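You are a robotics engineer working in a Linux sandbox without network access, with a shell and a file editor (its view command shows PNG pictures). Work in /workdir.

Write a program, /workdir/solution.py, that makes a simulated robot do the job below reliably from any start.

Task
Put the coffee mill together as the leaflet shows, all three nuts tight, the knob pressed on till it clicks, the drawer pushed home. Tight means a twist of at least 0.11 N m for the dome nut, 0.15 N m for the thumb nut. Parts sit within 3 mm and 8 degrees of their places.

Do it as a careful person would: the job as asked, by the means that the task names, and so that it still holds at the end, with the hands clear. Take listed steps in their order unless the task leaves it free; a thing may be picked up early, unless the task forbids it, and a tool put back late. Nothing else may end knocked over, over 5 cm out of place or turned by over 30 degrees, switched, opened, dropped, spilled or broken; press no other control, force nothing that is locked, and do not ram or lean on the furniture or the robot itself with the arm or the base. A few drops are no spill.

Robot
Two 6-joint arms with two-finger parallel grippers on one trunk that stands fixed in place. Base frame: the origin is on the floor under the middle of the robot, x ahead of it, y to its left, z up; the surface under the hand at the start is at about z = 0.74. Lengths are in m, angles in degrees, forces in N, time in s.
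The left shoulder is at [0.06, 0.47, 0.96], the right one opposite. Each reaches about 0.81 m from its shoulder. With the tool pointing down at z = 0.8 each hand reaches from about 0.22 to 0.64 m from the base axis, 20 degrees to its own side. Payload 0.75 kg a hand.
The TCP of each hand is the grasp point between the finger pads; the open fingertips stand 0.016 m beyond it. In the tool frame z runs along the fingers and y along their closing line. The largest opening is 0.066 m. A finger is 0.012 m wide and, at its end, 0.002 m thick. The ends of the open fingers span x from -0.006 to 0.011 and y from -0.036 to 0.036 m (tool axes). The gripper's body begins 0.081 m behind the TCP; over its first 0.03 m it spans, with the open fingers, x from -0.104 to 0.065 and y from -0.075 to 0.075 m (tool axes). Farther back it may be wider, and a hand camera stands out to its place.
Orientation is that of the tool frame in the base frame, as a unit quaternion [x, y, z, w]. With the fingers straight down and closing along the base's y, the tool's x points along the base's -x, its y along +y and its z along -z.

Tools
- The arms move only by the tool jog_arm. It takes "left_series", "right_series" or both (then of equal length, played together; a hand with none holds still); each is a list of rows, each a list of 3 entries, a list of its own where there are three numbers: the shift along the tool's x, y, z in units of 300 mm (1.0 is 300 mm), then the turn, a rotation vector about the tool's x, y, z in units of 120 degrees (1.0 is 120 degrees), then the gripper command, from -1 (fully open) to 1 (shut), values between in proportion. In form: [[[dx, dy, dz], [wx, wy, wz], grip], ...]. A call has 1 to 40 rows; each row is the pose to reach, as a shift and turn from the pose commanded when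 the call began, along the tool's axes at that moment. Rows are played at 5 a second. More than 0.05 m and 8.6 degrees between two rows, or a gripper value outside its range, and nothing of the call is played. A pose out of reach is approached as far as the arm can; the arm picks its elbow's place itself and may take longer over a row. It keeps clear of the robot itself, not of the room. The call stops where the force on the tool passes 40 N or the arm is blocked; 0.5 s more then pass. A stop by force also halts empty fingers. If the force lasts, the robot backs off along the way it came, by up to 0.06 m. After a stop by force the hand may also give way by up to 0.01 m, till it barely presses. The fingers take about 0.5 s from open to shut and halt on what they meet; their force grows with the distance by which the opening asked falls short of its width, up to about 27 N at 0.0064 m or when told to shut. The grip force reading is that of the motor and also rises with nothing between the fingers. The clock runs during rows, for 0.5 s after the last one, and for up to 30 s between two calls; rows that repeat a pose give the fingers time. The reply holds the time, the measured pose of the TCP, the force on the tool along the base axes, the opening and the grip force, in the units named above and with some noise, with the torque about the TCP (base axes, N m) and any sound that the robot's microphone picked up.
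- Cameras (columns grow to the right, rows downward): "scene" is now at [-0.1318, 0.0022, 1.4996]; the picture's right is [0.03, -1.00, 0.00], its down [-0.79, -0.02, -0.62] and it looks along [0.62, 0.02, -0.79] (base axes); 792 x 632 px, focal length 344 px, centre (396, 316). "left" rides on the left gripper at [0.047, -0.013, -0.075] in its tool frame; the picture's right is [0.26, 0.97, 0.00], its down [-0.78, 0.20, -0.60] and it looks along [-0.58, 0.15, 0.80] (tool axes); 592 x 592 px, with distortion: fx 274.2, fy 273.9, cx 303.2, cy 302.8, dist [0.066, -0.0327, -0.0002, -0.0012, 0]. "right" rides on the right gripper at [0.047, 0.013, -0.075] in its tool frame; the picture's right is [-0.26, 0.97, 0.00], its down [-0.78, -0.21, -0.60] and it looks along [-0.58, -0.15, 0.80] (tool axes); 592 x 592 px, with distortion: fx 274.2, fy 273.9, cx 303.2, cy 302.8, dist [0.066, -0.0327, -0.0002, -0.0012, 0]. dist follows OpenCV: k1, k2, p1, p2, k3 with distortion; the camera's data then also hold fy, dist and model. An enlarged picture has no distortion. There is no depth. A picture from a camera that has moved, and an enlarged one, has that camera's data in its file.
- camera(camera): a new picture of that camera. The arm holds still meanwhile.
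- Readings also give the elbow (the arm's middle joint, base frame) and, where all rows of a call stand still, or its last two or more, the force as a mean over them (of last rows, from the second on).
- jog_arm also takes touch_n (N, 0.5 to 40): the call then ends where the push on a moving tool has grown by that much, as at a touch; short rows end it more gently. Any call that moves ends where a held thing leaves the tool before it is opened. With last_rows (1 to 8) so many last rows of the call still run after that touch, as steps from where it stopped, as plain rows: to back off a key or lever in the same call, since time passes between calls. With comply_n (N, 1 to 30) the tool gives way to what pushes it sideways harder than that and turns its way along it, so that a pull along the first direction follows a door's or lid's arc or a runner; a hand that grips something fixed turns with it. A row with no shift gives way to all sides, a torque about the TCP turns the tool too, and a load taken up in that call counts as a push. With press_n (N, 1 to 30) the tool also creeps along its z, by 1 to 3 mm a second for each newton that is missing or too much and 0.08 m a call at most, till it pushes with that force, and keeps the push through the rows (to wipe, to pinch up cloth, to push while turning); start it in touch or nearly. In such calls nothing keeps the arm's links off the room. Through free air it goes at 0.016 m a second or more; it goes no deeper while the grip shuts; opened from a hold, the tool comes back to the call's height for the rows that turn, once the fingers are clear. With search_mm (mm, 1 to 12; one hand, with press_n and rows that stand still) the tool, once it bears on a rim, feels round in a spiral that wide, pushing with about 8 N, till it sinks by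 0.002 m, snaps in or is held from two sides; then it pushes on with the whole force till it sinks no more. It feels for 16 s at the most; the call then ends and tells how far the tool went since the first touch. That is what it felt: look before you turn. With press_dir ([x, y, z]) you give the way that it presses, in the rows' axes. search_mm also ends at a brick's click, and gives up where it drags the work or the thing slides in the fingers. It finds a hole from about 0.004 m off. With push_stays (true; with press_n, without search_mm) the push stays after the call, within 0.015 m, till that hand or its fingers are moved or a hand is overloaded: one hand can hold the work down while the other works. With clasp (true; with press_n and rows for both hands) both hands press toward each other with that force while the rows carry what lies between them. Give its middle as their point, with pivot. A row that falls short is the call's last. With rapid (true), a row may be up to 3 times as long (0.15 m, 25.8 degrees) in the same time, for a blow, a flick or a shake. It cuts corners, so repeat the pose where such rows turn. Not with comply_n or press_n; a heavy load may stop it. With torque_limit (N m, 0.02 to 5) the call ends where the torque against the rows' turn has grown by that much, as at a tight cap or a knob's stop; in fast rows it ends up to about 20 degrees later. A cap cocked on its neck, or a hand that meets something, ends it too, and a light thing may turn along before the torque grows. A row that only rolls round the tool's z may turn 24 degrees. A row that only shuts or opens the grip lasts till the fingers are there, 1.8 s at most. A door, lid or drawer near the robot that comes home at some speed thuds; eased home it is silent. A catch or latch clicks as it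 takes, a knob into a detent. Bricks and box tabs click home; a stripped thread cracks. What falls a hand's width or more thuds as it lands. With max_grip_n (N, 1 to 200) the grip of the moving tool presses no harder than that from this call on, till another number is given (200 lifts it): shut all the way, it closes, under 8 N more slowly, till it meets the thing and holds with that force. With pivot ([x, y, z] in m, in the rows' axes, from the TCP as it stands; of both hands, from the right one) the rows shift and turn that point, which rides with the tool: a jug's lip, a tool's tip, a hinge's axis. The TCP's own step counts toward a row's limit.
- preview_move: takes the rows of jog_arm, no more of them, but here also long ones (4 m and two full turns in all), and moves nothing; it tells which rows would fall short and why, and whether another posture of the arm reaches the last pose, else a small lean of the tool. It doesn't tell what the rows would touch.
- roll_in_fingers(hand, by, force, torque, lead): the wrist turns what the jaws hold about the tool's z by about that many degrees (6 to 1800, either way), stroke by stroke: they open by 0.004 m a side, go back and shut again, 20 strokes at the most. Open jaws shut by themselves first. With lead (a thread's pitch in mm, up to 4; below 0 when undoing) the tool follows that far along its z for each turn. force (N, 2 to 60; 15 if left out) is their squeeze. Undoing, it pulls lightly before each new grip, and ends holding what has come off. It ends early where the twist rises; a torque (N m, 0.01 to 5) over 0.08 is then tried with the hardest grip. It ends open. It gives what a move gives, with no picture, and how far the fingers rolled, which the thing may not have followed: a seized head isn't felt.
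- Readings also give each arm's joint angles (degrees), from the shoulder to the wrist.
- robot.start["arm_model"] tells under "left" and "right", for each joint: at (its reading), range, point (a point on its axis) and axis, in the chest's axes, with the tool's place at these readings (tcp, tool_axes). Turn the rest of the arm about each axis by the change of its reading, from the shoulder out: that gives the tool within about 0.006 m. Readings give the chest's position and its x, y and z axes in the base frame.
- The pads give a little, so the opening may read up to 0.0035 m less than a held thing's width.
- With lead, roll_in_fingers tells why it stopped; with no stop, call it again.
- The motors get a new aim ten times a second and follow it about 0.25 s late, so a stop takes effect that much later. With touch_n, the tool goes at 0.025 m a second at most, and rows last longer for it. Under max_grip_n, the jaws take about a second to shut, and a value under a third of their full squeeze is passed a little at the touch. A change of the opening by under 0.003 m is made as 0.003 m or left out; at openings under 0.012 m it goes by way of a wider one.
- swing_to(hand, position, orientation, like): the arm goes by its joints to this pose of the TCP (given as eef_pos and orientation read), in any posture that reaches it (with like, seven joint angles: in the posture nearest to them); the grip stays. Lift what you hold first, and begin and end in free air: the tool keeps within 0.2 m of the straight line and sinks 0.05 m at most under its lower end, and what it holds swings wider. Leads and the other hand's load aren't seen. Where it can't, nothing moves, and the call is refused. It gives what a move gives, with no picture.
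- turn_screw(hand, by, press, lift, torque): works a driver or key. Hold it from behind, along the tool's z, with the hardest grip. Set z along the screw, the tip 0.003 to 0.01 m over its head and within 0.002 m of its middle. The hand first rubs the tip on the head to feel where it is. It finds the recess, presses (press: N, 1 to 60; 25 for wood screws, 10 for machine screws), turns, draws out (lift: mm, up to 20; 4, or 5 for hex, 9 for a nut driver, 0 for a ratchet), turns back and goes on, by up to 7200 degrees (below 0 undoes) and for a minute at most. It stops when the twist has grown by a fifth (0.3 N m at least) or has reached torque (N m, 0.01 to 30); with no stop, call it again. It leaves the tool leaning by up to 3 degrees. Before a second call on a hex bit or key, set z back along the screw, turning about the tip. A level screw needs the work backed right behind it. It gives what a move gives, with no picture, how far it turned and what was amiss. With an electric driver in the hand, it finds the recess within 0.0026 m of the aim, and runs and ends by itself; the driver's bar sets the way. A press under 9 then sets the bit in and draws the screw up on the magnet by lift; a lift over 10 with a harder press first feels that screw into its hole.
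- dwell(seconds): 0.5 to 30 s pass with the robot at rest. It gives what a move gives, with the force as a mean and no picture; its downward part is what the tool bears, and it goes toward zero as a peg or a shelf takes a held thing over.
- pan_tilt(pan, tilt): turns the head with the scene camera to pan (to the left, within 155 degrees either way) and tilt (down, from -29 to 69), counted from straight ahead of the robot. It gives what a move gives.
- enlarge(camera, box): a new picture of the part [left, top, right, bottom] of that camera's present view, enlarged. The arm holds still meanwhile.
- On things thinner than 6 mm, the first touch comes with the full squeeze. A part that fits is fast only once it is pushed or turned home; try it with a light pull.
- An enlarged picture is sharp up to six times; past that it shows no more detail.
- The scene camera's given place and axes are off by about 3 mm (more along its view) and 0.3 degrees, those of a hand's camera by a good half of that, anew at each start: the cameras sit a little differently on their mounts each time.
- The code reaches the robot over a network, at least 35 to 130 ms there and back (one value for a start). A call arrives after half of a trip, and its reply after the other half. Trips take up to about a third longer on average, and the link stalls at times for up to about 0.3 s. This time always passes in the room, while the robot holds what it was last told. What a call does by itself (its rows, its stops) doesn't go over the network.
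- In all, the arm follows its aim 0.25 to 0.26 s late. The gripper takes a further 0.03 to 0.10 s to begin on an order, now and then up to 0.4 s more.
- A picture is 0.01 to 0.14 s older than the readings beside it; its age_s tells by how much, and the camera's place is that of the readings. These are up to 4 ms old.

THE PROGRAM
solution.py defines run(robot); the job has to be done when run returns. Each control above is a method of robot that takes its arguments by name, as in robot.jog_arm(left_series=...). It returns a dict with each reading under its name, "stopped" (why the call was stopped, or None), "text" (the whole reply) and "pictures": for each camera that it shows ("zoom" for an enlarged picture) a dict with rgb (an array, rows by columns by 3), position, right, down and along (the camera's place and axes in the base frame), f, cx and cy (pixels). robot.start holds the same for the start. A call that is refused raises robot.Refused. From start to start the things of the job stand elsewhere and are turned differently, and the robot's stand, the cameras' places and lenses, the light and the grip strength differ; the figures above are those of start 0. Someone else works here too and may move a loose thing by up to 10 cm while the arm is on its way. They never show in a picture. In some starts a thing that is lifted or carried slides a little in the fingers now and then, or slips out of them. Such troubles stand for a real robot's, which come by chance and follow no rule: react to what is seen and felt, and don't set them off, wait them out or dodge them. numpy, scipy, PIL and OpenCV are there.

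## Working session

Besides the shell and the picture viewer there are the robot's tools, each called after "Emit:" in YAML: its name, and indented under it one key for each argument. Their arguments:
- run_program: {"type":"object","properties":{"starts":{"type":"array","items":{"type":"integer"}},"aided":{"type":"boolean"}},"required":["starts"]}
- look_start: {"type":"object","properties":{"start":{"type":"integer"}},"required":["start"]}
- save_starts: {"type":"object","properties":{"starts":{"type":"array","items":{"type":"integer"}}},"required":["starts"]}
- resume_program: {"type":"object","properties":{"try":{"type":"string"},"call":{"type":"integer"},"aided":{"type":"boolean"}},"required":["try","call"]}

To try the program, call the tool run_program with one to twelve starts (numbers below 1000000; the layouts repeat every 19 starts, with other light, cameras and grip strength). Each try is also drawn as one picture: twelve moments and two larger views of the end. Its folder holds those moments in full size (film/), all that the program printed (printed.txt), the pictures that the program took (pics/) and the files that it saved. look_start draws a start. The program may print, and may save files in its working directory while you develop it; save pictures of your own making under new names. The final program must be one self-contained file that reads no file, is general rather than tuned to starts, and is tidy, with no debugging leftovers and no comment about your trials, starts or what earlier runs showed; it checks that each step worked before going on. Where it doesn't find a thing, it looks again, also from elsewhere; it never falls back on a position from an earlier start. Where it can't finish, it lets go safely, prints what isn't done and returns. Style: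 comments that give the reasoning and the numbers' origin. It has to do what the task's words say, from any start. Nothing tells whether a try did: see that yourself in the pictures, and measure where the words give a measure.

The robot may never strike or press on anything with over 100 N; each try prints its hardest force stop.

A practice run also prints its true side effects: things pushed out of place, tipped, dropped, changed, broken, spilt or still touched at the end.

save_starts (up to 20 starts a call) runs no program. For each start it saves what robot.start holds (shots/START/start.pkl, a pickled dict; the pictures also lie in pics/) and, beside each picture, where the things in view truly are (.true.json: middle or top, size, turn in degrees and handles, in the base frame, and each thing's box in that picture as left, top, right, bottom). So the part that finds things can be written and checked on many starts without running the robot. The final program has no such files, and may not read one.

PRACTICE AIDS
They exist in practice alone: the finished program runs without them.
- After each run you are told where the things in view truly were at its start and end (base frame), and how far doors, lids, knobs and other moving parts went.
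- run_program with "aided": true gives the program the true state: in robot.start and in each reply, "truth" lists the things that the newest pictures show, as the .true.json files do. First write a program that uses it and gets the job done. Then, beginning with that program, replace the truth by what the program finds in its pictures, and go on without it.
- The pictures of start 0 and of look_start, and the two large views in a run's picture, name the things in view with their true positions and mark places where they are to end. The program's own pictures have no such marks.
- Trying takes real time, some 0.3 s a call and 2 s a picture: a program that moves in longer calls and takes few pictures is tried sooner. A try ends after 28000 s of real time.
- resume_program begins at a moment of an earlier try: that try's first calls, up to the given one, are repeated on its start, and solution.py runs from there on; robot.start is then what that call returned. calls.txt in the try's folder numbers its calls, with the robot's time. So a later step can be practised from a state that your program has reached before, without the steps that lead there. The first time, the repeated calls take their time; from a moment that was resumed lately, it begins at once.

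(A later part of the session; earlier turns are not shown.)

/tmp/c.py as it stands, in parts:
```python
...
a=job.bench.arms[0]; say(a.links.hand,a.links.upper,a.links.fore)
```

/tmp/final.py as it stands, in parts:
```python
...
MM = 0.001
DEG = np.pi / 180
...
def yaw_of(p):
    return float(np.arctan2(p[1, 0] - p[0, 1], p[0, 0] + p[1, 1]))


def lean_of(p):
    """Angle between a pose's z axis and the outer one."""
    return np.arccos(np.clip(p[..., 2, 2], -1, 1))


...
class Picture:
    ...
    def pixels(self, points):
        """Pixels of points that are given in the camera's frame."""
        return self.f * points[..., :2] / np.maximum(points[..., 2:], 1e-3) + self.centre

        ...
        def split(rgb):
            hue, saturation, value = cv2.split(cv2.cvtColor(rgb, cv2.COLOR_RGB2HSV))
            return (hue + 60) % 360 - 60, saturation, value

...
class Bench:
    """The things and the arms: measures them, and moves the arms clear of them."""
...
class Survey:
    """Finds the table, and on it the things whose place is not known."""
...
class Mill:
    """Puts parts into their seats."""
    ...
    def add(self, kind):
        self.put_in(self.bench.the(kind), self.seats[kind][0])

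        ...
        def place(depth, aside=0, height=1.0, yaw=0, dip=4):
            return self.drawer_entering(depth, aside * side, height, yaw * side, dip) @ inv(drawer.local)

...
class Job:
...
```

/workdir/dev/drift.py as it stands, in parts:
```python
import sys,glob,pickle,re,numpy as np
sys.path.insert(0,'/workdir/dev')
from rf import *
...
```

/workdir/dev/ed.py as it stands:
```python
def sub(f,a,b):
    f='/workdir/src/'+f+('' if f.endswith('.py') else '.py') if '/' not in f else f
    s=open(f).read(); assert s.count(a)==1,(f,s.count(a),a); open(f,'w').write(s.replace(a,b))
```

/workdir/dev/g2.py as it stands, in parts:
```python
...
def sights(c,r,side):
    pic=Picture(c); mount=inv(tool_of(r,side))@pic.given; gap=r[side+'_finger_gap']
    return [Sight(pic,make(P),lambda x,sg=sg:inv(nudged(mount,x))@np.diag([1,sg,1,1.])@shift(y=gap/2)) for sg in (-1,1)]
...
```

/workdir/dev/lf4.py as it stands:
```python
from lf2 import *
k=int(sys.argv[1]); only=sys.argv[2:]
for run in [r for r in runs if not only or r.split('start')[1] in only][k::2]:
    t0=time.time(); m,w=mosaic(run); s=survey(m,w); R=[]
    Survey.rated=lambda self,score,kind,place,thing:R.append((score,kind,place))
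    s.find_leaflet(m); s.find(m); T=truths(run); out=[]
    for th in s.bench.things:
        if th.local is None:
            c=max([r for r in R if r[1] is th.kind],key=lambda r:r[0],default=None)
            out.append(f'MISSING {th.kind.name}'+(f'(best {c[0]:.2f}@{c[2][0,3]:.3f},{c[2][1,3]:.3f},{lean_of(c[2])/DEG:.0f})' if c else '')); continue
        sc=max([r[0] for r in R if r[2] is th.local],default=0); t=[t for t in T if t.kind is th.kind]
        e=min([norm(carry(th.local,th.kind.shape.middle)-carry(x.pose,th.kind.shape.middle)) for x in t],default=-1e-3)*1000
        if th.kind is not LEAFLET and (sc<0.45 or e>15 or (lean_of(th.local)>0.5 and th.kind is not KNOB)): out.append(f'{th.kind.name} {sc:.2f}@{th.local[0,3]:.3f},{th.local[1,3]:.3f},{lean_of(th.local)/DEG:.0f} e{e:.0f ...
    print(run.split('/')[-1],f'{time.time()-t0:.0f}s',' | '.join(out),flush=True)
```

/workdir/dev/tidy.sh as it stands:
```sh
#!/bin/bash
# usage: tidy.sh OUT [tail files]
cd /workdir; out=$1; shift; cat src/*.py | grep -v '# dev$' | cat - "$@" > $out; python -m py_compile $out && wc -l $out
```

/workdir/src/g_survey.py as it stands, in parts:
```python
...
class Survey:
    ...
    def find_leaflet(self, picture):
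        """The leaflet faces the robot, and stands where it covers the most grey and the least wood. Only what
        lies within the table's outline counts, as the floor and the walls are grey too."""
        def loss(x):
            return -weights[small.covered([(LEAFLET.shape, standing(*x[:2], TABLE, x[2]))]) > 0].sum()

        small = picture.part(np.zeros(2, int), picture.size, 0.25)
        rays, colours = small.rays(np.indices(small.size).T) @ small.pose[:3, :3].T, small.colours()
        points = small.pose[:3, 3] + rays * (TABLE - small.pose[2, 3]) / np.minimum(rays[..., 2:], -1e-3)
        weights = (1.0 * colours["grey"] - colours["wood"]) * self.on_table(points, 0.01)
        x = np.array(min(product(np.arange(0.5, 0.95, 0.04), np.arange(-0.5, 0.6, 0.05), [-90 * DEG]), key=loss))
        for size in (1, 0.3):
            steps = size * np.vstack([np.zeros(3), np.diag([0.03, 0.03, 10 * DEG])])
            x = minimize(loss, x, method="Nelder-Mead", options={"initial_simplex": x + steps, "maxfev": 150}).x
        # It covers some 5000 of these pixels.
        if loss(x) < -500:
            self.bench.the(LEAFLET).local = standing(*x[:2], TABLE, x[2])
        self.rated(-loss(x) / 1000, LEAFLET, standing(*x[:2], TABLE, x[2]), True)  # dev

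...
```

View /tmp/m.png

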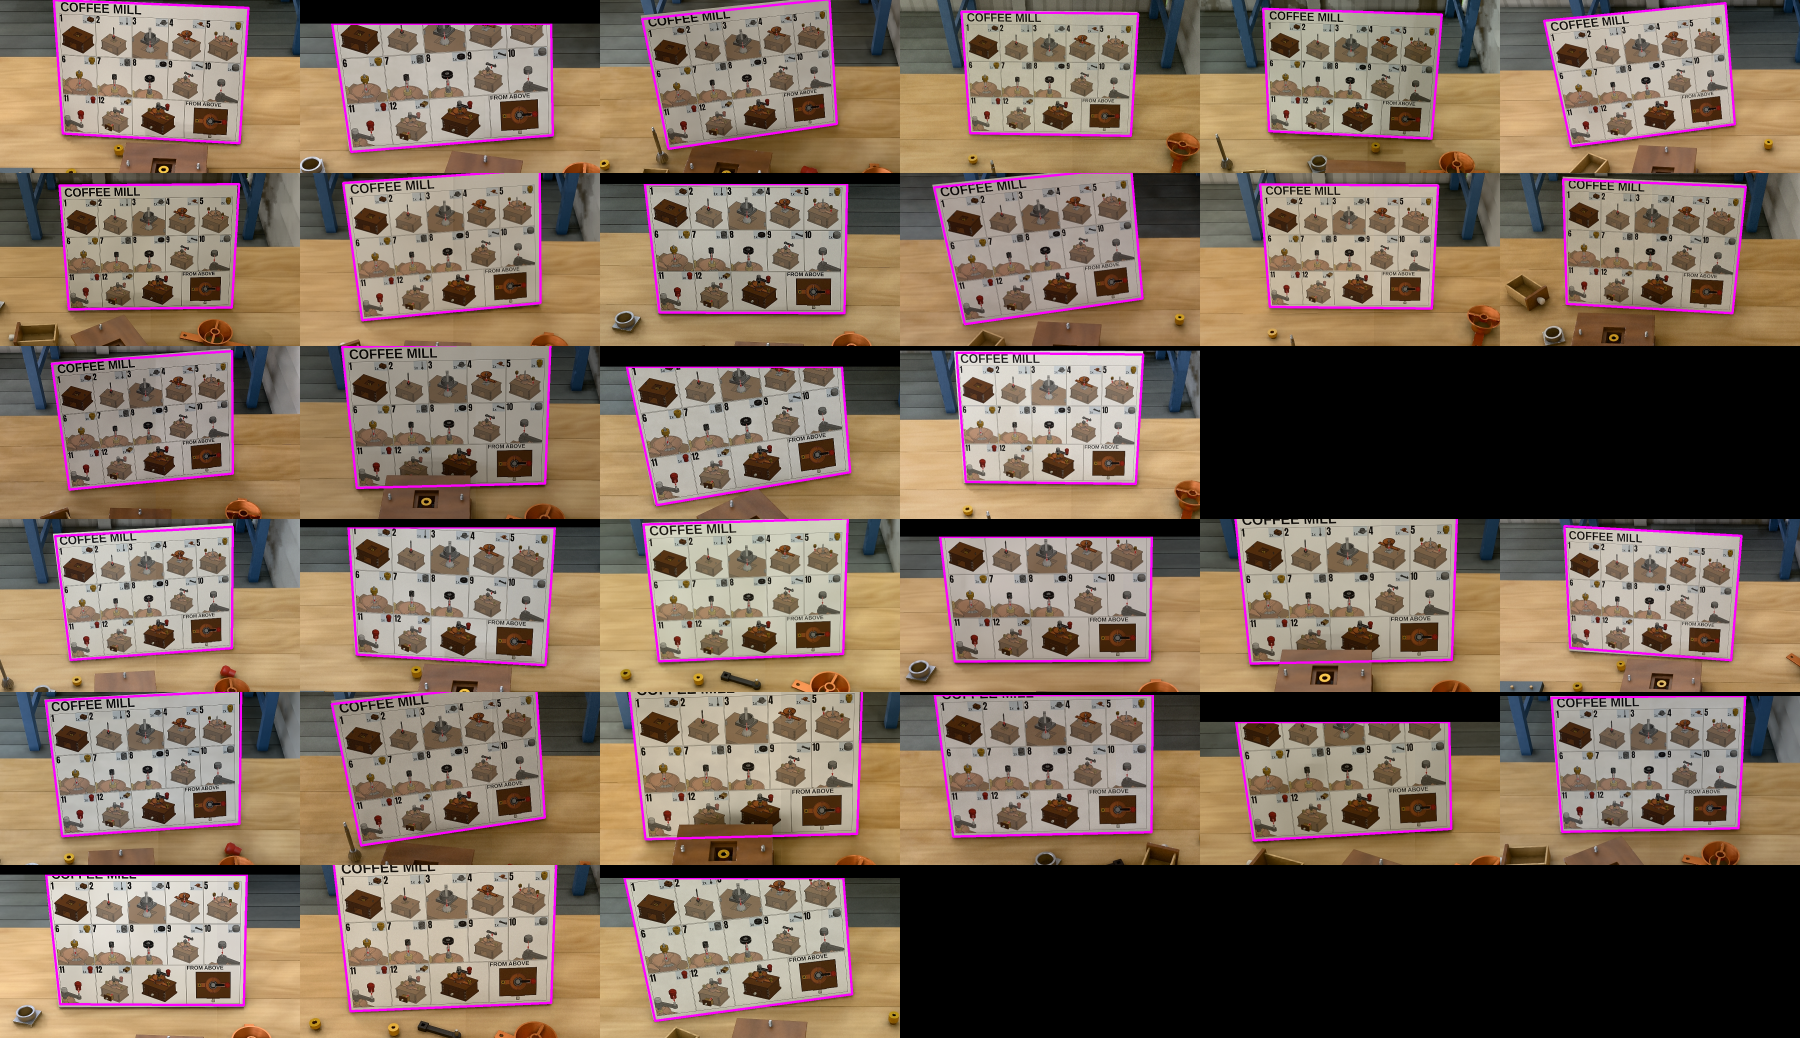

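```bash
cd /workdir; python - <<'EOF'
import sys; sys.path.insert(0,'/workdir/dev')
from ed import *
sub('g_survey','# It covers some 5000 of these pixels.','# The leaflet gives a sum of 2000 to 8000.')
EOF
cd dev; export OMP_NUM_THREADS=1; time (python lf4.py 0 > /tmp/a0 2>&1 & python lf4.py 1 > /tmp/a1 2>&1; wait); cat /tmp/a0 /tmp/a1; cd ..; grep -n "# dev" src/*.py | grep -v "print(" | cut -c1-170
```

```text
056_start125 10s 
055_start107 8s 
054_start83 8s 
054_start76 8s MISSING thumb nut(best 0.69@0.412,0.413,0)
051_start54 10s 
051_start40 9s 
034_start29 9s knob 0.44@0.352,-0.254,82 e4
034_start27 10s 
034_start25 11s knob 0.40@0.392,-0.282,82 e8
034_start21 10s 
033_start19 9s MISSING thumb nut(best 0.66@0.402,0.413,0)
041_start17 11s spring 0.51@0.450,0.480,0 e28
035_start8 10s spring 0.42@0.501,0.507,0 e-1
038_start5 10s knob 0.45@0.307,0.048,82 e6 | cone burr 0.40@0.341,0.328,96 e5
037_start3 11s 
035_start0 8s MISSING thumb nut(best 0.68@0.602,0.235,0)
056_start123 10s knob 0.32@0.607,-0.193,82 e14 | thumb nut 0.73@0.458,-0.433,0 e16
055_start106 8s knob 0.44@0.341,-0.313,82 e4
054_start80 8s knob 0.43@0.315,-0.466,82 e3
051_start63 8s knob 0.42@0.398,-0.292,82 e2
050_start43 11s cone burr 0.37@0.354,0.334,96 e9
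034_start30 9s 
034_start28 8s knob 0.37@0.586,-0.180,82 e8
034_start26 11s knob 0.39@0.522,-0.035,82 e8
034_start24 14s knob 0.42@0.303,0.049,82 e10 | cone burr 0.45@0.335,0.329,96 e10
034_start20 11s case 0.44@0.369,0.015,0 e5 | knob 0.41@0.560,-0.409,82 e7 | cone burr 0.44@0.427,0.290,0 e6
041_start18 9s 
041_start10 10s knob 0.44@0.356,-0.256,82 e2
038_start6 10s knob 0.41@0.389,-0.294,82 e7
036_start4 12s knob 0.38@0.313,-0.463,82 e2
035_start2 11s 
src/f_bench.py:117:        self.fitted(pictures, sights, x, slots)  # dev
src/g_survey.py:72:        self.rated(-loss(x) / 1000, LEAFLET, standing(*x[:2], TABLE, x[2]), True)  # dev
src/g_survey.py:172:                self.rated(score, kind, place, thing)  # dev
src/j_mill.py:115:            self.compare(thing)  # dev
src/j_mill.py:154:            seat.height(thing)  # dev
src/j_mill.py:211:        self.compare(self.cone)  # dev
src/j_mill.py:309:            self.drawer_out()  # dev
src/j_mill.py:313:            self.compare(drawer)  # dev
src/j_mill.py:351:            self.compare(drawer)  # dev
src/k_nuts.py:47:        self.mill.compare(self.nut)  # dev
src/k_nuts.py:84:        idle = arm.twist  # dev
src/k_nuts.py:232:        self.mill.checkpoint('dome_on')  # dev
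src/l_run.py:87:            self.mill.checkpoint(f's{len(self.steps()) - len(steps) + 1:02d}')  # dev
real	2m31.779s
user	4m51.676s
sys	0m6.804s
```

```bash
cd /workdir; cat > dev/t_light.py <<'EOF'


# ================================================================ practice only: log file and wall-clock cut-off
import builtins, calendar, time, traceback
np.set_printoptions(precision=1, suppress=True, linewidth=220)
LOG, NOW, FITS = [], [0, 0], [0]
def print(*a, **k):
    if not LOG: LOG.append(open('log.txt', 'w'))
    builtins.print(*a, **k, file=LOG[0], flush=True)
    if a and isinstance(a[0], str) and a[0].startswith(('Trouble', 'Not done', 'The mill')): builtins.print(*a, **k)
def _fitted(self, pictures, sights, x, slots):
    print(f' fit call {NOW[0]} t {NOW[1]}:', '; '.join(f'{t.kind.name} {(x[sl] @ d.axes)[:3] / MM} {(x[sl] @ d.axes)[3:] / DEG}' for t, (d, sl) in slots.items()),
          '|', ' '.join(f'{t.kind.name.split()[0]}:' + '/'.join(f'{s.support:.2f}({len(s.points)})' for s in own) for t, own in sights.items()))
def _rated(self, score, kind, place, thing):
    if thing and score > .25: print('  rated', kind.name, round(score, 2), place[:2, 3] / MM, round(lean_of(place) / DEG), round(yaw_of(place) / DEG))
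Bench.fitted, Survey.rated, Mill.compare = _fitted, _rated, lambda self, thing: None
Mill.checkpoint = lambda self, name: print(f'=== {name} at call', NOW[0], 't', NOW[1])
_END = calendar.timegm(time.strptime('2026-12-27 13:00', '%Y-%m-%d %H:%M'))
class Spy:
    def __init__(self, robot): self.r, self.start, self.Refused = robot, robot.start, robot.Refused
    def __getattr__(self, name):
        def call(**kw):
            if time.time() > _END: builtins.print('cut off by my practice clock'); raise SystemExit
            r = getattr(self.r, name)(**kw); NOW[:] = NOW[0] + 1, r.get('t', NOW[1])
            extra = [l for l in r['text'].split('\n') if name not in ('camera', 'enlarge') and not l.startswith(('t:', 'left_', 'right_', 'chest', 'head pan', 'left joints', 'right joints'))]
            if extra or r['stopped']: print(f'   [{NOW[0]} {name}]', ' | '.join(extra)[:200])
            return r
        return call
def run(robot):
    Job(Spy(robot)).run()
EOF
cat src/*.py dev/t_light.py > solution.py; python -m py_compile solution.py; dev/tidy.sh final.py
cat > dev/undef.py <<'EOF'
import dis,sys,builtins,types
src=open(sys.argv[1]).read(); code=compile(src,'s','exec'); g={}; exec(code,g); used=set(); attrs=set()
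def walk(c):
    for i in dis.get_instructions(c):
        if i.opname in('LOAD_GLOBAL','LOAD_NAME'):
            used.add(i.argval)
            if i.opname=='LOAD_GLOBAL' and i.argval not in g and not hasattr(builtins,i.argval): print('undefined',i.argval,c.co_name)
        if i.opname in('LOAD_ATTR','LOAD_METHOD'): attrs.add(i.argval)
    for k in c.co_consts:
        if isinstance(k,types.CodeType): walk(k)
walk(code)
print('unused globals',[k for k in g if k not in used and not k.startswith('__')])
print('unused methods',[(k,m) for k,v in g.items() if isinstance(v,type) and v.__module__=='builtins' for m in vars(v) if not m.startswith('_') and m not in attrs and m not in used])
EOF
python dev/undef.py final.py; python dev/undef.py solution.py | head -3; grep -n "stopped\b" src/e_arm.py | head -5
```

```text
2584 final.py
unused globals ['run']
unused methods []
unused globals ['run', 'FITS']
unused methods []
142:        self.twist, self.stopped = -self.torque @ self.pose[:3, 2], reply["stopped"] or ""
143:        if self.stopped or "out of reach" in reply["text"]:
172:        return not reply["stopped"]
197:            raise Trouble(f"the {self.side} arm was stopped on its way")
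237:        """Bring a point of the tool to its place at the goal along way, and tell how far short it stopped.
```

Emit:
run_program:
  starts: [84,85,87,88]

```text
start 84: the program ran to its end; ended at 1918 s after 1303 calls; force stops 1, the hardest at 40 N; side effects: none; picture: runs/057_start84/film.png
truly, at the start (base frame, m): mill case middle [0.427, 0.036, 0.786], turned -2.0 degrees; cone burr middle [0.426, 0.439, 0.796], turned -79.0 degrees; ring burr middle [0.329, 0.289, 0.751], turned -37.0 degrees; bean hopper middle [0.535, -0.197, 0.759], turned 170.0 degrees; shaft bush middle [0.555, 0.45, 0.749], turned -99.0 degrees; burr spring middle [0.507, 0.508, 0.748], turned -128.0 degrees; thrust collar middle [0.331, -0.296, 0.744], turned -112.0 degrees; mill crank middle [0.323, -0.089, 0.752], turned 25.0 degrees; grounds drawer middle [0.507, 0.214, 0.76], turned 117.0 degrees; thumb nut middle [0.368, 0.413, 0.751], turned -153.0 degrees; thumb nut middle [0.404, -0.184, 0.751], turned -144.0 degrees; dome nut middle [0.328, -0.415, 0.748], turned -48.0 degrees; crank knob middle [0.5, -0.427, 0.753], turned -70.0 degrees; parts block middle [0.5, 0.39, 0.752], turned -90.0 degrees
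truly, at the end (base frame, m): mill case middle [0.358, 0.024, 0.786], turned 131.0 degrees; cone burr middle [0.357, 0.025, 0.856], turned -61.0 degrees; ring burr middle [0.359, 0.024, 0.823], turned -49.0 degrees; bean hopper middle [0.358, 0.024, 0.839], turned 131.0 degrees; shaft bush middle [0.357, 0.025, 0.858], turned 131.0 degrees; burr spring middle [0.356, 0.025, 0.875], turned 152.0 degrees; thrust collar middle [0.356, 0.025, 0.887], turned -58.0 degrees; mill crank middle [0.332, 0.053, 0.904], turned 131.0 degrees; grounds drawer middle [0.383, 0.044, 0.77], turned 131.0 degrees; thumb nut middle [0.313, 0.077, 0.835], turned 154.0 degrees; thumb nut middle [0.404, -0.029, 0.835], turned -159.0 degrees; dome nut middle [0.355, 0.026, 0.912], turned 125.0 degrees; crank knob middle [0.308, 0.08, 0.918], turned -113.0 degrees; parts block middle [0.5, 0.39, 0.752], turned -90.0 degrees
Trouble: the right arm was stopped on its way.
The mill is put together.

start 85: the program ran to its end; ended at 1751 s after 1135 calls; force stops 0; side effects: none; picture: runs/057_start85/film.png
truly, at the start (base frame, m): mill case middle [0.455, 0.068, 0.786], turned -176.0 degrees; cone burr middle [0.567, 0.355, 0.796], turned 76.0 degrees; ring burr middle [0.536, 0.268, 0.751], turned -13.0 degrees; bean hopper middle [0.521, -0.166, 0.759], turned -92.0 degrees; shaft bush middle [0.577, 0.193, 0.749], turned 136.0 degrees; burr spring middle [0.302, 0.098, 0.748], turned 52.0 degrees; thrust collar middle [0.424, -0.317, 0.744], turned 48.0 degrees; mill crank middle [0.36, -0.213, 0.752], turned 41.0 degrees; grounds drawer middle [0.412, 0.225, 0.76], turned 92.0 degrees; thumb nut middle [0.346, 0.293, 0.751], turned -2.0 degrees;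 thumb nut middle [0.447, -0.421, 0.751], turned 161.0 degrees; dome nut middle [0.425, -0.119, 0.748], turned -50.0 degrees; crank knob middle [0.602, -0.169, 0.753], turned -115.0 degrees; parts block middle [0.5, 0.39, 0.752], turned -90.0 degrees
truly, at the end (base frame, m): mill case middle [0.374, 0.027, 0.786], turned 136.0 degrees; cone burr middle [0.374, 0.027, 0.856], turned 125.0 degrees; ring burr middle [0.374, 0.026, 0.823], turned -44.0 degrees; bean hopper middle [0.375, 0.026, 0.839], turned -44.0 degrees; shaft bush middle [0.374, 0.027, 0.858], turned 46.0 degrees; burr spring middle [0.374, 0.027, 0.875], turned 33.0 degrees; thrust collar middle [0.373, 0.028, 0.887], turned 63.0 degrees; mill crank middle [0.347, 0.053, 0.904], turned 137.0 degrees; grounds drawer middle [0.397, 0.049, 0.77], turned 136.0 degrees; thumb nut middle [0.424, -0.022, 0.835], turned 142.0 degrees; thumb nut middle [0.324, 0.076, 0.835], turned 167.0 degrees; dome nut middle [0.373, 0.028, 0.912], turned 25.0 degrees; crank knob middle [0.32, 0.078, 0.919], turned -106.0 degrees; parts block middle [0.5, 0.39, 0.752], turned -90.0 degrees
Trouble: the right arm was stopped on its way.
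The mill is put together.

start 87: the program ran to its end; ended at 1782 s after 1190 calls; force stops 0; side effects: none; picture: runs/057_start87/film.png
truly, at the start (base frame, m): mill case middle [0.517, 0.079, 0.786], turned 87.0 degrees; cone burr middle [0.345, 0.311, 0.796], turned 96.0 degrees; ring burr middle [0.377, 0.442, 0.751], turned 38.0 degrees; bean hopper middle [0.625, -0.29, 0.759], turned 42.0 degrees; shaft bush middle [0.559, 0.284, 0.749], turned -45.0 degrees; thrust collar middle [0.486, -0.3, 0.744], turned 161.0 degrees; mill crank middle [0.428, -0.186, 0.752], turned -117.0 degrees; grounds drawer middle [0.442, 0.302, 0.76], turned -139.0 degrees; thumb nut middle [0.63, 0.189, 0.751], turned 68.0 degrees; thumb nut middle [0.385, 0.056, 0.751], turned 146.0 degrees; dome nut middle [0.339, -0.039, 0.748], turned 13.0 degrees; crank knob middle [0.346, -0.332, 0.753], turned 111.0 degrees
truly, at the end (base frame, m): mill case middle [0.389, 0.096, 0.786], turned 179.0 degrees; cone burr middle [0.388, 0.096, 0.856], turned -99.0 degrees; ring burr middle [0.389, 0.096, 0.823], turned -1.0 degrees; bean hopper middle [0.389, 0.096, 0.839], turned 179.0 degrees; shaft bush middle [0.388, 0.096, 0.858], turned -91.0 degrees; burr spring middle [0.388, 0.096, 0.875], turned 92.0 degrees; thrust collar middle [0.388, 0.096, 0.887], turned -58.0 degrees; mill crank middle [0.351, 0.095, 0.904], turned -178.0 degrees; grounds drawer middle [0.389, 0.128, 0.77], turned 179.0 degrees; thumb nut middle [0.319, 0.097, 0.835], turned -22.0 degrees; thumb nut middle [0.459, 0.094, 0.835], turned 149.0 degrees; dome nut middle [0.387, 0.097, 0.912], turned -114.0 degrees; crank knob middle [0.315, 0.094, 0.919], turned -100.0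 degrees; parts block middle [0.55, 0.44, 0.752], turned -90.0 degrees
The mill is put together.

start 88: the program ran to its end; ended at 2286 s after 1779 calls; force stops 0; side effects: none; picture: runs/057_start88/film.png
truly, at the start (base frame, m): mill case middle [0.499, 0.018, 0.786], turned 169.0 degrees; cone burr middle [0.502, 0.226, 0.796], turned 68.0 degrees; ring burr middle [0.62, 0.345, 0.751], turned -69.0 degrees; bean hopper middle [0.568, -0.177, 0.759], turned 79.0 degrees; shaft bush middle [0.385, 0.138, 0.749], turned 101.0 degrees; burr spring middle [0.585, 0.134, 0.748], turned -111.0 degrees; thrust collar middle [0.417, -0.267, 0.744], turned -96.0 degrees; mill crank middle [0.388, -0.365, 0.752], turned 175.0 degrees; grounds drawer middle [0.393, 0.258, 0.76], turned 112.0 degrees; thumb nut middle [0.395, 0.366, 0.751], turned 80.0 degrees; thumb nut middle [0.289, 0.077, 0.751], turned 62.0 degrees; dome nut middle [0.434, -0.196, 0.748], turned 63.0 degrees; crank knob middle [0.341, -0.012, 0.753], turned -109.0 degrees; parts block middle [0.5, 0.39, 0.752], turned -90.0 degrees
truly, at the end (base frame, m): mill case middle [0.377, -0.014, 0.786], turned 148.0 degrees; cone burr middle [0.376, -0.013, 0.856], turned -43.0 degrees; ring burr middle [0.378, -0.014, 0.823], turned -122.0 degrees; bean hopper middle [0.377, -0.013, 0.839], turned 148.0 degrees; shaft bush middle [0.376, -0.013, 0.858], turned 58.0 degrees; burr spring middle [0.376, -0.012, 0.875], turned -144.0 degrees; thrust collar middle [0.375, -0.012, 0.887], turned -70.0 degrees; mill crank middle [0.344, 0.007, 0.904], turned 148.0 degrees; grounds drawer middle [0.394, 0.013, 0.77], turned 148.0 degrees; thumb nut middle [0.318, 0.023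, 0.835], turned -27.0 degrees; thumb nut middle [0.437, -0.051, 0.835], turned 47.0 degrees; dome nut middle [0.374, -0.012, 0.912], turned 33.0 degrees; crank knob middle [0.313, 0.027, 0.918], turned 103.0 degrees; parts block middle [0.5, 0.39, 0.752], turned -90.0 degrees
Trouble: the thumb nut is not where it was seen.
Trouble: the dome nut does not get tight.
The mill is put together.
```

```bash
cd /workdir; cp solution.py dev/old/solution_waveB.py; cp final.py solution.py; for r in runs/057*; do echo "## $r"; grep "^===" $r/log.txt | awk '{printf "%s:%s ", $2, $7}'; echo; grep "Trouble\|BOUND\|Not done\|The mill\|heard" $r/log.txt | cut -c1-150; done
```

```text
## runs/057_start84
s01:53.0 s02:130.2 s03:176.0 s04:241.7 s05:297.8 s06:722.9 s07:1028.8 s08:1101.3 s09:1151.0 s10:1201.5 s11:1259.9 dome_on:1309.5 s12:1646.5 s13:1763.6 s14:1906.5 
Trouble: the right arm was stopped on its way.
BOUND
   [1153 jog_arm] heard: snap | stops so far: 1, the hardest at 40 N
The mill is put together.
## runs/057_start85
s01:97.2 s02:154.7 s03:200.4 s04:251.7 s05:309.3 s06:596.7 s07:830.3 s08:887.5 s09:940.6 s10:986.1 s11:1048.2 dome_on:1128.1 s12:1470.8 s13:1594.9 s14:1736.0 
Trouble: the right arm was stopped on its way.
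   [992 jog_arm] heard: snap
The mill is put together.
## runs/057_start87
s01:51.5 s02:112.8 s03:153.1 s04:203.0 s05:263.1 s06:614.5 s07:867.3 s08:917.8 s09:965.6 s10:1025.0 s11:1117.6 dome_on:1162.5 s12:1536.5 s13:1622.0 s14:1770.2 
BOUND
   [1026 jog_arm] heard: snap
The mill is put together.
## runs/057_start88
s01:51.1 s02:109.8 s03:149.9 s04:198.9 s05:250.8 s06:555.5 s07:793.3 s08:843.8 s09:887.8 s10:936.9 s11:985.0 dome_on:1029.7 dome_on:1674.2 s12:1991.7 s13:2150.8 s14:2272.7 
Trouble: the thumb nut is not where it was seen.
Trouble: the dome nut does not get tight.
   [1637 jog_arm] heard: snap
The mill is put together.
```

```bash
cd /workdir; ls runs/057_start84/film | tail -4; python - <<'EOF'
import cv2,numpy as np,glob
ims=[]
for s in (84,85,87,88):
    im=cv2.imread(f'/workdir/runs/057_start{s}/film.png'); print(im.shape); ims.append(im)
h=ims[0].shape[0]
cut=[cv2.resize(im[int(h*.5):],(960,int(960*(h-int(h*.5))/im.shape[1])),interpolation=cv2.INTER_AREA) for im in ims]
cv2.imwrite('/tmp/m.png',np.vstack([np.hstack(cut[:2]),np.hstack(cut[2:])]))
EOF
grep -n -m1 -B14 -A8 "hardest at" runs/057_start84/log.txt | cut -c1-230; for s in 84 85; do echo "## $s"; grep -B4 Trouble runs/057_start$s/log.txt | cut -c1-200; done; echo "## 88"; grep -m1 -B3 -A22 Trouble runs/057_start88/log.txt | cut -c1-160 | grep -v creep
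```

```text
08_1047s.png
09_1294s.png
10_1606s.png
11_1918s.png
(1000, 1280, 3)
(1000, 1280, 3)
(1000, 1280, 3)
(1000, 1280, 3)
427-settle [-0.7  0.6 13.4]
428-   creep [-1.   2.2 -1.1] [ 3.8 -2.7  1.1] lead [0.4 2.5 9.9] f [5.9 6.8 2.9]
429-   creep [-0.7  1.8 -1. ] [ 3.7 -2.8  1. ] lead [0.3 3.2 8. ] f [-4.8 -4.9  1.9]
430-   creep [-0.1  0.2  1.3] [ 3.5 -2.4  0.3] lead [0.5 2.6 8.4] f [4.4 6.1 2.7]
431-settle [0.2 0.4 9.7]
432-   creep [ 0.9  1.6 -4.4] [ 3.9 -2.7  0.3] lead [1.8 2.5 9.6] f [-3.3 -4.   1.3]
433-   creep [ 0.7  1.4 -4.3] [ 3.8 -2.7  0.3] lead [2.5 2.7 7.7] f [-14.1 -16.6  -0.9]
434-   creep [-0.4 -0.3 -1.2] [ 3.3 -2.3  0.3] lead [1.9 1.8 8.8] f [4.  4.8 3.9]
435-   creep [-1.1 -1.2 -0.8] [ 2.9 -2.2  0.3] lead [1.  0.8 7.2] f [5.2 6.5 3.8]
436-   creep [-0.2 -0.9  1.3] [ 2.8 -2.5 -0.2] lead [1.3 0.6 7.3] f [5.8 7.9 4.5]
437-hand [0.3 0.  9.8] lean 3.4 trim [-0.4  2.1  4. ]
438-turn 0.18 idle 0.03 20.0 [19.5 21.8  0.5] 32 end [-0.4  0.2  6.7]
439- fit call 450 t 607.3: case [-0.2 -3.1  0.3] [-0.3 -0.3 -0.9]; cone burr [0. 0. 0.] [0. 0. 0.]; thumb nut [-0.2 -0.2 -0.2] [0. 0. 0.] | case:0.94(297)/0.57(7) hopper:0.94(165)/0.73(51) ring:1.00(10)/0.00(0) thumb:0.93(135)/0.6
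440-height thumb nut [-0.2 -0.2  0.9] 0.0 0
441:   [453 jog_arm] stops so far: 1, the hardest at 40 N | stopped in row 7 (right hand): the force on the tool passed its limit at 40 N (the readings are from after the stop); the commanded pose is now the measured one
442-   [454 swing_to] stops so far: 1, the hardest at 40 N
443-Trouble: the right arm was stopped on its way.
444-   [455 swing_to] stops so far: 1, the hardest at 40 N
445-   [456 jog_arm] stops so far: 1, the hardest at 40 N
446-   [457 jog_arm] stops so far: 1, the hardest at 40 N
447-   [458 swing_to] stops so far: 1, the hardest at 40 N
448-   [459 jog_arm] stops so far: 1, the hardest at 40 N
449-   [460 pan_tilt] stops so far: 1, the hardest at 40 N
## 84
 fit call 450 t 607.3: case [-0.2 -3.1  0.3] [-0.3 -0.3 -0.9]; cone burr [0. 0. 0.] [0. 0. 0.]; thumb nut [-0.2 -0.2 -0.2] [0. 0. 0.] | case:0.94(297)/0.57(7) hopper:0.94(165)/0.73(51) ring:1.00(10)/0
height thumb nut [-0.2 -0.2  0.9] 0.0 0
   [453 jog_arm] stops so far: 1, the hardest at 40 N | stopped in row 7 (right hand): the force on the tool passed its limit at 40 N (the readings are from after the stop); the commanded pose is now 
   [454 swing_to] stops so far: 1, the hardest at 40 N
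Trouble: the right arm was stopped on its way.
## 85
   creep [1.6 1.8 0.4] [ 0.3 -0.3  0.2] lead [5.5 4.7 5.6] f [-8.5 -9.3  5.2]
pick dome nut right miss [ 2.3 -0.1 -0.4] [0.1 0.4 0.2]
gap 0.0227 0.024
   [705 jog_arm] stopped in row 7 (right hand): the held thing left the tool; the commanded pose is now the measured one
Trouble: the right arm was stopped on its way.
## 88
=== s06 at call 395 t 555.5
plan thumb nut left 0.02 tilt 0 0
 fit call 398 t 565.6: thumb nut [ 4.9 -3.6  0.2] [0. 0. 0.] | thumb:0.07(276)
Trouble: the thumb nut is not where it was seen.
  rated case 0.41 [394.4 -34.3] 0 152
  opening -1 43 0.4 39
  rated crank 0.71 [ 425.9 -376.1] 0 175
  rated drawer 0.64 [423.4 264.1] 0 112
  rated knob 0.49 [302.6 119.2] 82 -15
  rated collar 0.77 [ 418.9 -274.7] 0 0
  rated bush 0.71 [387.6 132.6] 0 0
  rated thumb nut 0.71 [405.2 454.9] 0 0
  rated spring 0.57 [590.7 128.2] 0 0
  rated dome nut 0.5 [ 436.2 -203.1] 0 0
plan thumb nut left 0.03 tilt 0 0
 fit call 415 t 584.0: thumb nut [ 4.2  0.8 -0.6] [-0. -0.  0.] | thumb:0.92(277)
 fit call 418 t 586.5: thumb nut [0.1 0.1 0.3] [-0.1  0.1  0. ] | thumb:0.77(291)
```

View /tmp/m.png

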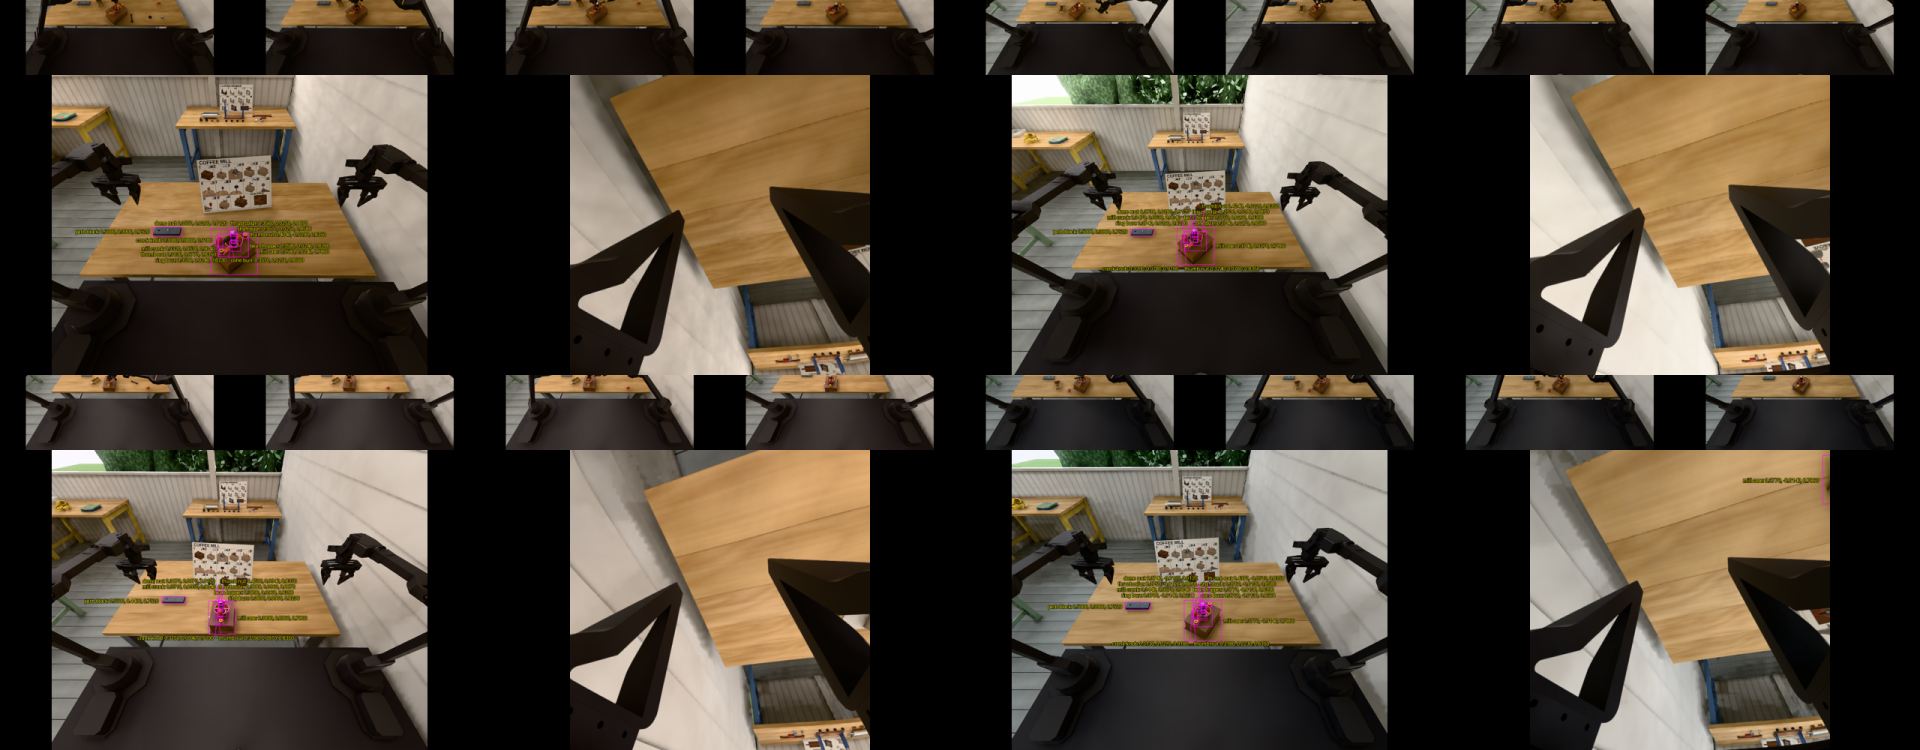

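```bash
cd /workdir; awk '/=== dome_on/{n++} n==1' runs/057_start88/log.txt | grep "^turn\|^height\|^hold\|Trouble\|crank left\|BOUND" | cut -c1-70 | awk '{printf "%s%s", $0, (NR%2?"\t| ":"\n")}' | head -90; echo; echo SECOND; awk '/=== dome_on/{n++} n==2' runs/057_start88/log.txt | grep "^turn\|^height dome\|^hold\|Trouble\|crank left\|BOUND" | cut -c1-70 | awk '{printf "%s%s", $0, (NR%2?"\t| ":"\n")}' | head -50
```

```text
hold 4.1 right 0 -95 70 0.015	| height dome nut [ 0.2 -0.3  6.8] 0.0 0
height dome nut [0.  0.1 6.9] 0.0 0	| crank left 164
turn 0.03 idle 0.01 22.7 [11.6 16.6  7.5] 43 end [ 0.  -0.9 -1.2]	| height dome nut [-0.   0.1  6.8] 0.0 0
crank left 135	| turn 0.05 idle -0.02 23.0 [-6.5 -9.4 -0.3] 43 end [ 0.2 -0.5  1.6]
height dome nut [ 0.  -0.3  6.8] 0.0 0	| crank left 105
turn 0.07 idle -0.03 22.7 [10.5 15.   9.1] 43 end [-0.5 -0.3 -0.9]	| height dome nut [ 0.2 -0.1  6.8] 0.0 0
crank left 89	| turn 0.09 idle -0.0 23.0 [13.7 18.1 12.1] 43 end [-1.   1.7 -0. ]
height dome nut [-0.  -0.1  6.5] 0.0 0	| crank left 52
turn 0.04 idle 0.05 22.7 [-12.7 -19.   -2.2] 25 end [-0.1  1.5  4.6]	| height dome nut [ 0.1 -0.   6.6] 0.0 0
crank left 42	| turn 0.02 idle 0.01 23.0 [-13.7 -17.9  -3.9] 21 end [-0.3  2.2  9.1]
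height dome nut [0.1 0.1 6.8] 0.0 0	| crank left -1
height dome nut [0.1 0.1 6.8] 0.0 0	| turn inf idle 0.02 23.0 [ 7.5 10.6  6.4] -31 end [-0.8  0.1 10.4]
height dome nut [-0.1  0.1  7.1] 0.0 0	| turn -0.04 idle 0.05 31.4 [-3.4 -4.5 -1.9] -44 end [-0.3 -0.3  3.2]
height dome nut [0.  0.  6.2] 0.0 0	| turn -0.0 idle 0.02 31.1 [11.2 15.2  3.2] -43 end [-0.5  1.2  5.2]
height dome nut [ 0.  -0.2  6. ] 0.0 0	| turn -0.02 idle -0.04 30.8 [ 7.3 10.8  5.6] -43 end [-0.7 -1.  -8.3]
height dome nut [-0.1 -0.1  5.6] 0.0 0	| turn inf idle 0.0 22.7 [-11.2 -15.2   0.5] -42 end [-1.2  0.1  7.8]
height dome nut [-0.  -0.1  5.8] 0.0 0	| turn inf idle 0.02 24.4 [15.9 22.9 12.2] -46 end [ 3.5  1.  16.2]
height dome nut [ 0.  -0.   5.6] 0.0 0	| turn inf idle 0.02 24.4 [13.3 18.   9.6] -46 end [ 2.6  1.2 16.7]
height dome nut [-0.  -0.   5.6] 0.0 0	| height dome nut [-0.  -0.   5.6] 0.0 0
turn inf idle -0.02 24.4 [-19.3 -27.5  -1.7] -46 end [ 3.8  0.8 16.2]	| height dome nut [0.  0.1 5.5] 0.0 0
turn inf idle -0.02 24.4 [14.5 20.1 10. ] -46 end [ 2.7  1.1 16.3]	| height dome nut [0.  0.1 5.5] 0.0 0
turn inf idle -0.02 24.1 [-20.4 -27.2  -2.7] -47 end [ 3.5  0.2 16.2]	| height dome nut [0.  0.1 5.5] 0.0 0
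turn inf idle 0.02 23.8 [14.5 20.3 10.3] -47 end [ 2.5 -0.  16.2]	| height dome nut [0.1 0.1 5.5] 0.0 0
height dome nut [0.1 0.1 5.5] 0.0 0	| turn inf idle 0.01 24.4 [12.6 18.7 10.4] -46 end [ 2.2  1.3 16.8]
height dome nut [0.  0.  5.5] 0.0 0	| turn inf idle 0.02 23.8 [12.8 17.6  8.6] -46 end [ 2.9  0.5 15.9]
height dome nut [-0.   0.1  5.4] 0.0 0	| turn inf idle -0.0 23.8 [14.1 18.1  9.8] -46 end [ 2.6  0.5 16.4]
height dome nut [-0.   0.   5.5] 0.0 0	| turn inf idle -0.01 24.1 [-20.1 -25.9  -2.1] -46 end [ 2.2  0.5 16.4]
height dome nut [-0.1 -0.   5.4] 0.0 0	| height dome nut [-0.1 -0.   5.4] 0.0 0
turn inf idle -0.01 23.8 [17.6 22.5 10.5] -46 end [ 2.6 -0.2 16.4]	| height dome nut [0.  0.  5.5] 0.0 0
turn inf idle -0.0 23.8 [13.8 18.1  9.5] -46 end [ 2.5  0.1 16.3]	| height dome nut [0.1 0.  5.5] 0.0 0
turn inf idle -0.01 23.8 [14.5 19.5 10. ] -46 end [ 2.5 -0.  16.4]	| height dome nut [0.  0.  5.5] 0.0 0
turn inf idle 0.0 23.8 [17.8 23.4 10.5] -46 end [ 2.3  0.3 16.2]	| height dome nut [ 0.  -0.   5.4] 0.0 0
height dome nut [ 0.  -0.   5.4] 0.0 0	| turn inf idle -0.02 22.7 [-3.5 -5.6 -0.5] -43 end [ 7.9 -5.  16.4]
height dome nut [ 0.3 -0.   5.5] 0.0 0	| turn inf idle 0.01 22.7 [-0.1  0.3  1.5] -42 end [ 3.4 -0.5 16.4]
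height dome nut [0.3 0.1 5.2] 0.0 0	| turn inf idle -0.02 23.0 [11.7 16.6  6.7] -40 end [ 3.1 -0.5 15.8]
height dome nut [0.1 0.1 5.5] 0.0 0	| turn inf idle 0.01 22.7 [ 9.2 14.   6.7] -39 end [ 2.5 -1.1 16.7]
height dome nut [0.1 0.  5.2] 0.0 0	| Trouble: the dome nut does not get tight.
height dome nut [ 0.4 -0.1  5. ] 0.7 0	| 
SECOND
hold 4.4 right 180 -88 70 0.015	| height dome nut [0.1 0.  5.3] 0.0 0
height dome nut [0.1 0.  5.3] 0.0 0	| crank left 341
turn 0.03 idle 0.02 23.0 [-3.9 -3.9 -0.1] 43 end [-0.7 -0.  -1.1]	| height dome nut [0.2 0.1 5.4] 0.0 0
crank left 321	| turn 0.06 idle 0.01 23.0 [14.5 22.6 11.2] 44 end [-0.5  0.7  0.6]
height dome nut [ 0.1 -0.   4.8] 0.0 0	| crank left 285
turn 0.02 idle -0.07 22.7 [-15.8 -22.9  -2. ] 44 end [ 0.4 -0.  -0.8]	| height dome nut [0.2 0.  4.7] 0.0 0
crank left 206	| turn 0.04 idle -0.05 23.0 [-15.1 -22.7  -0.7] 44 end [ 0.  -0.2 -1.6]
height dome nut [-0.  -0.1  4.7] 0.0 0	| crank left 185
turn 0.09 idle -0.03 23.0 [16.5 22.5 11.7] 44 end [-0.1 -0.7  0.9]	| height dome nut [ 0.  -0.1  4.7] 0.0 0
crank left 114	| turn 0.03 idle -0.02 23.0 [-2.  -2.6 -1.5] 43 end [-0.1 -0.9  0.2]
height dome nut [ 0.1 -0.   4.7] 0.0 0	| crank left 27
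turn 0.07 idle -0.02 23.0 [-5.2 -7.1  0.1] 13 end [ 0.4 -0.9 -0.9]	| height dome nut [0.  0.1 4.6] 0.0 0
crank left 6	| height dome nut [0.  0.1 4.6] 0.0 0
turn -0.05 idle -0.02 30.8 [-10.1 -13.9  -4.1] -43 end [-0.3  0.8  0.4	| height dome nut [ 0.1 -0.   4.2] 0.0 0
turn -0.01 idle -0.04 31.1 [ 6.6 10.6  3.9] -44 end [-0.1  0.4  0.9]	| height dome nut [ 0.1 -0.1  3.6] 0.0 0
turn 0.01 idle -0.01 31.1 [6.6 9.5 4.7] -43 end [-0.7 -1.3 -3.3]	| height dome nut [ 0.1 -0.1  3.1] 0.0 0
turn -0.02 idle 0.03 30.8 [-12.5 -18.1  -6.9] -43 end [0.7 0.9 2.2]	| height dome nut [ 0.1 -0.1  2.5] 0.0 0
turn -0.03 idle 0.01 31.4 [-12.3 -17.7  -5.1] -43 end [ 0.3 -0.8  0.5]	| height dome nut [ 0.1 -0.1  2. ] 0.0 0
turn inf idle -0.04 18.5 [-11.2 -15.1  -6.4] 37 end [ 3.9 -4.3  0.2]	| height dome nut [-0.1  0.1  2. ] 0.0 0
turn inf idle -0.07 22.7 [16.4 22.9 12.4] -16 end [-0.1  0.7  0.6]	| turn inf idle 0.0 22.7 [-10.1 -16.2   0.5] -41 end [-0.4  0.6  0.9]
turn 0.23 idle 0.02 22.4 [-11.9 -17.4   0.2] -43 end [ 0.   1.5 -1.3]	| turn 0.32 idle -0.0 22.4 [13.  17.6  9.2] 43 end [ 0.7 -0.7 -1.2]
height dome nut [0.  0.1 1.7] 0.0 0	| height dome nut [0.  0.  1.6] 0.0 0
crank left -88	| turn 0.06 idle -0.01 23.0 [ -9.7 -14.2   0. ] -43 end [0.2 1.1 0.9]
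height dome nut [ 0.1 -0.   1.6] 0.0 0	| crank left -1
```

```bash
cd /workdir; python - <<'EOF'
import numpy as np
E={84:((.358,.024,131),(.357,.025),(.355,.026),(.383,.044),131,[(.313,.077),(.404,-.029)],(.308,.08)),
85:((.374,.027,136),(.374,.027),(.373,.028),(.397,.049),137,[(.424,-.022),(.324,.076)],(.32,.078)),
87:((.389,.096,179),(.388,.096),(.387,.097),(.389,.128),182,[(.319,.097),(.459,.094)],(.315,.094)),
88:((.377,-.014,148),(.376,-.013),(.374,-.012),(.394,.013),148,[(.318,.023),(.437,-.051)],(.313,.027))}
for s,(c,cone,dome,dr,cr,th,kn) in E.items():
    a=np.radians(c[2]); R=np.array([[np.cos(a),np.sin(a)],[-np.sin(a),np.cos(a)]]); f=lambda p:(R@(np.array(p)-c[:2])*1000).round(1)
    print(s,'shaft',f(cone),'dome',f(dome),'drawer',f(dr),'thumb',f(th[0]),f(th[1]),'knob',f(kn),'crank turn',cr-c[2])
EOF
for s in 84 85 87 88; do echo "## $s last twist readings before each nut was passed"; for k in s06 s07 s12; do awk "/=== $k/{exit} 1" runs/057_start$s/log.txt | grep "^turn" | awk '$2=="inf"||$2>0.2{n=$2} {a=a" "$2} END{print "'$k'", substr(a,length(a)-60)}'; done; done
echo; diff dev/old/solution_waveB.py solution.py | grep "^>" | wc -l; diff dev/old/solution_waveB.py solution.py | grep "^<" | sed -n '1,/practice only/p' | grep -v "^< *print(" | cut -c1-110; grep -n "#" solution.py | grep -i "run\b\|runs\|trial\|start[s ]*[0-9]\|earlier\|tried\|test\|dev\|todo\|layout" | cut -c1-170; grep -c "print(" solution.py; grep -n "open(\|import " solution.py
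```

```text
84 shaft [1.4 0.1] dome [3.5 1. ] drawer [ -1.3 -32. ] thumb [69.5 -0.8] [-70.2   0.1] knob [75.1  1. ] crank turn 0
85 shaft [0. 0.] dome [ 1.4 -0. ] drawer [ -1.3 -31.8] thumb [-70.    0.5] [70.  -0.5] knob [74.3  0.8] crank turn 1
87 shaft [1. 0.] dome [ 2. -1.] drawer [  0.6 -32. ] thumb [70.   0.2] [-70.    0.8] knob [74.   3.3] crank turn 3
88 shaft [ 1.4 -0.3] dome [ 3.6 -0.1] drawer [ -0.1 -31.9] thumb [69.6 -0.1] [-70.5  -0.4] knob [76.  -0.9] crank turn 0
## 84 last twist readings before each nut was passed
s06  0.0 0.03 0.06 0.03 0.04 0.18 0.21 0.21 0.17 inf 0.24 inf inf
s07 .02 -0.01 0.14 0.2 inf inf 0.05 0.13 0.05 inf inf inf inf inf
s12 -0.01 -0.03 -0.02 -0.04 inf 0.28 0.33 inf -0.06 inf 0.13 0.06
## 85 last twist readings before each nut was passed
s06 -0.0 0.06 0.03 0.0 -0.04 0.08 0.02 0.08 inf 0.29 0.28 inf 0.3
s07 0.3 0.05 0.01 0.06 0.08 0.09 0.04 0.08 0.23 0.32 0.38 inf inf
s12  -0.02 0.01 0.0 -0.04 inf 0.09 0.13 inf inf inf inf 0.07 0.05
## 87 last twist readings before each nut was passed
s06 0.05 inf 0.29 0.23 0.15 inf 0.12 inf inf inf inf 0.05 0.2 inf
s07 .0 -0.01 0.08 0.1 0.09 0.08 0.17 0.23 0.23 inf 0.21 0.21 0.32
s12  0.04 0.01 0.02 -0.01 0.0 0.03 inf 0.29 inf inf inf 0.03 0.04
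## 88 last twist readings before each nut was passed
s06 0.07 0.09 0.04 0.07 0.07 0.03 0.06 0.09 0.22 inf inf inf 0.29
s07  0.29 0.04 0.03 0.09 0.07 0.07 0.1 0.03 0.18 0.44 inf inf inf
s12  0.07 -0.05 -0.01 0.01 -0.02 -0.03 inf inf inf 0.23 0.32 0.06

0
<         self.fitted(pictures, sights, x, slots)  # dev
<             if len(sight.points): print('  opening', sign, len(sight.points), sight.likeness(NONE, 2)[0].rou
<         self.rated(-loss(x) / 1000, LEAFLET, standing(*x[:2], TABLE, x[2]), True)  # dev
<                 self.rated(score, kind, place, thing)  # dev
<             self.compare(thing)  # dev
<             seat.height(thing)  # dev
<         self.compare(self.cone)  # dev
<             self.drawer_out()  # dev
<             self.compare(drawer)  # dev
<             self.compare(drawer)  # dev
<         self.mill.compare(self.nut)  # dev
<         idle = arm.twist  # dev
<         self.mill.checkpoint('dome_on')  # dev
<                 if not isinstance(trouble, Trouble): print('Trouble', traceback.format_exc())  # dev
<             self.mill.checkpoint(f's{len(self.steps()) - len(steps) + 1:02d}')  # dev
< 
< 
< # ================================================================ practice only: log file and wall-clock cu
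895:            # Something is in the way when the command runs ahead while the tool stands still.
2265:    SEATED = 3.5 * MM  # a nut starts 6 to 7 mm above its seat; seen from above, its height is up to 2.5 mm off
3
8:from collections import namedtuple
9:from copy import copy
10:from functools import partial
11:from itertools import combinations, product
13:import cv2
14:import numpy as np
15:from scipy.optimize import least_squares, minimize
16:from scipy.spatial import ConvexHull, KDTree
17:from scipy.spatial.transform import Rotation
```

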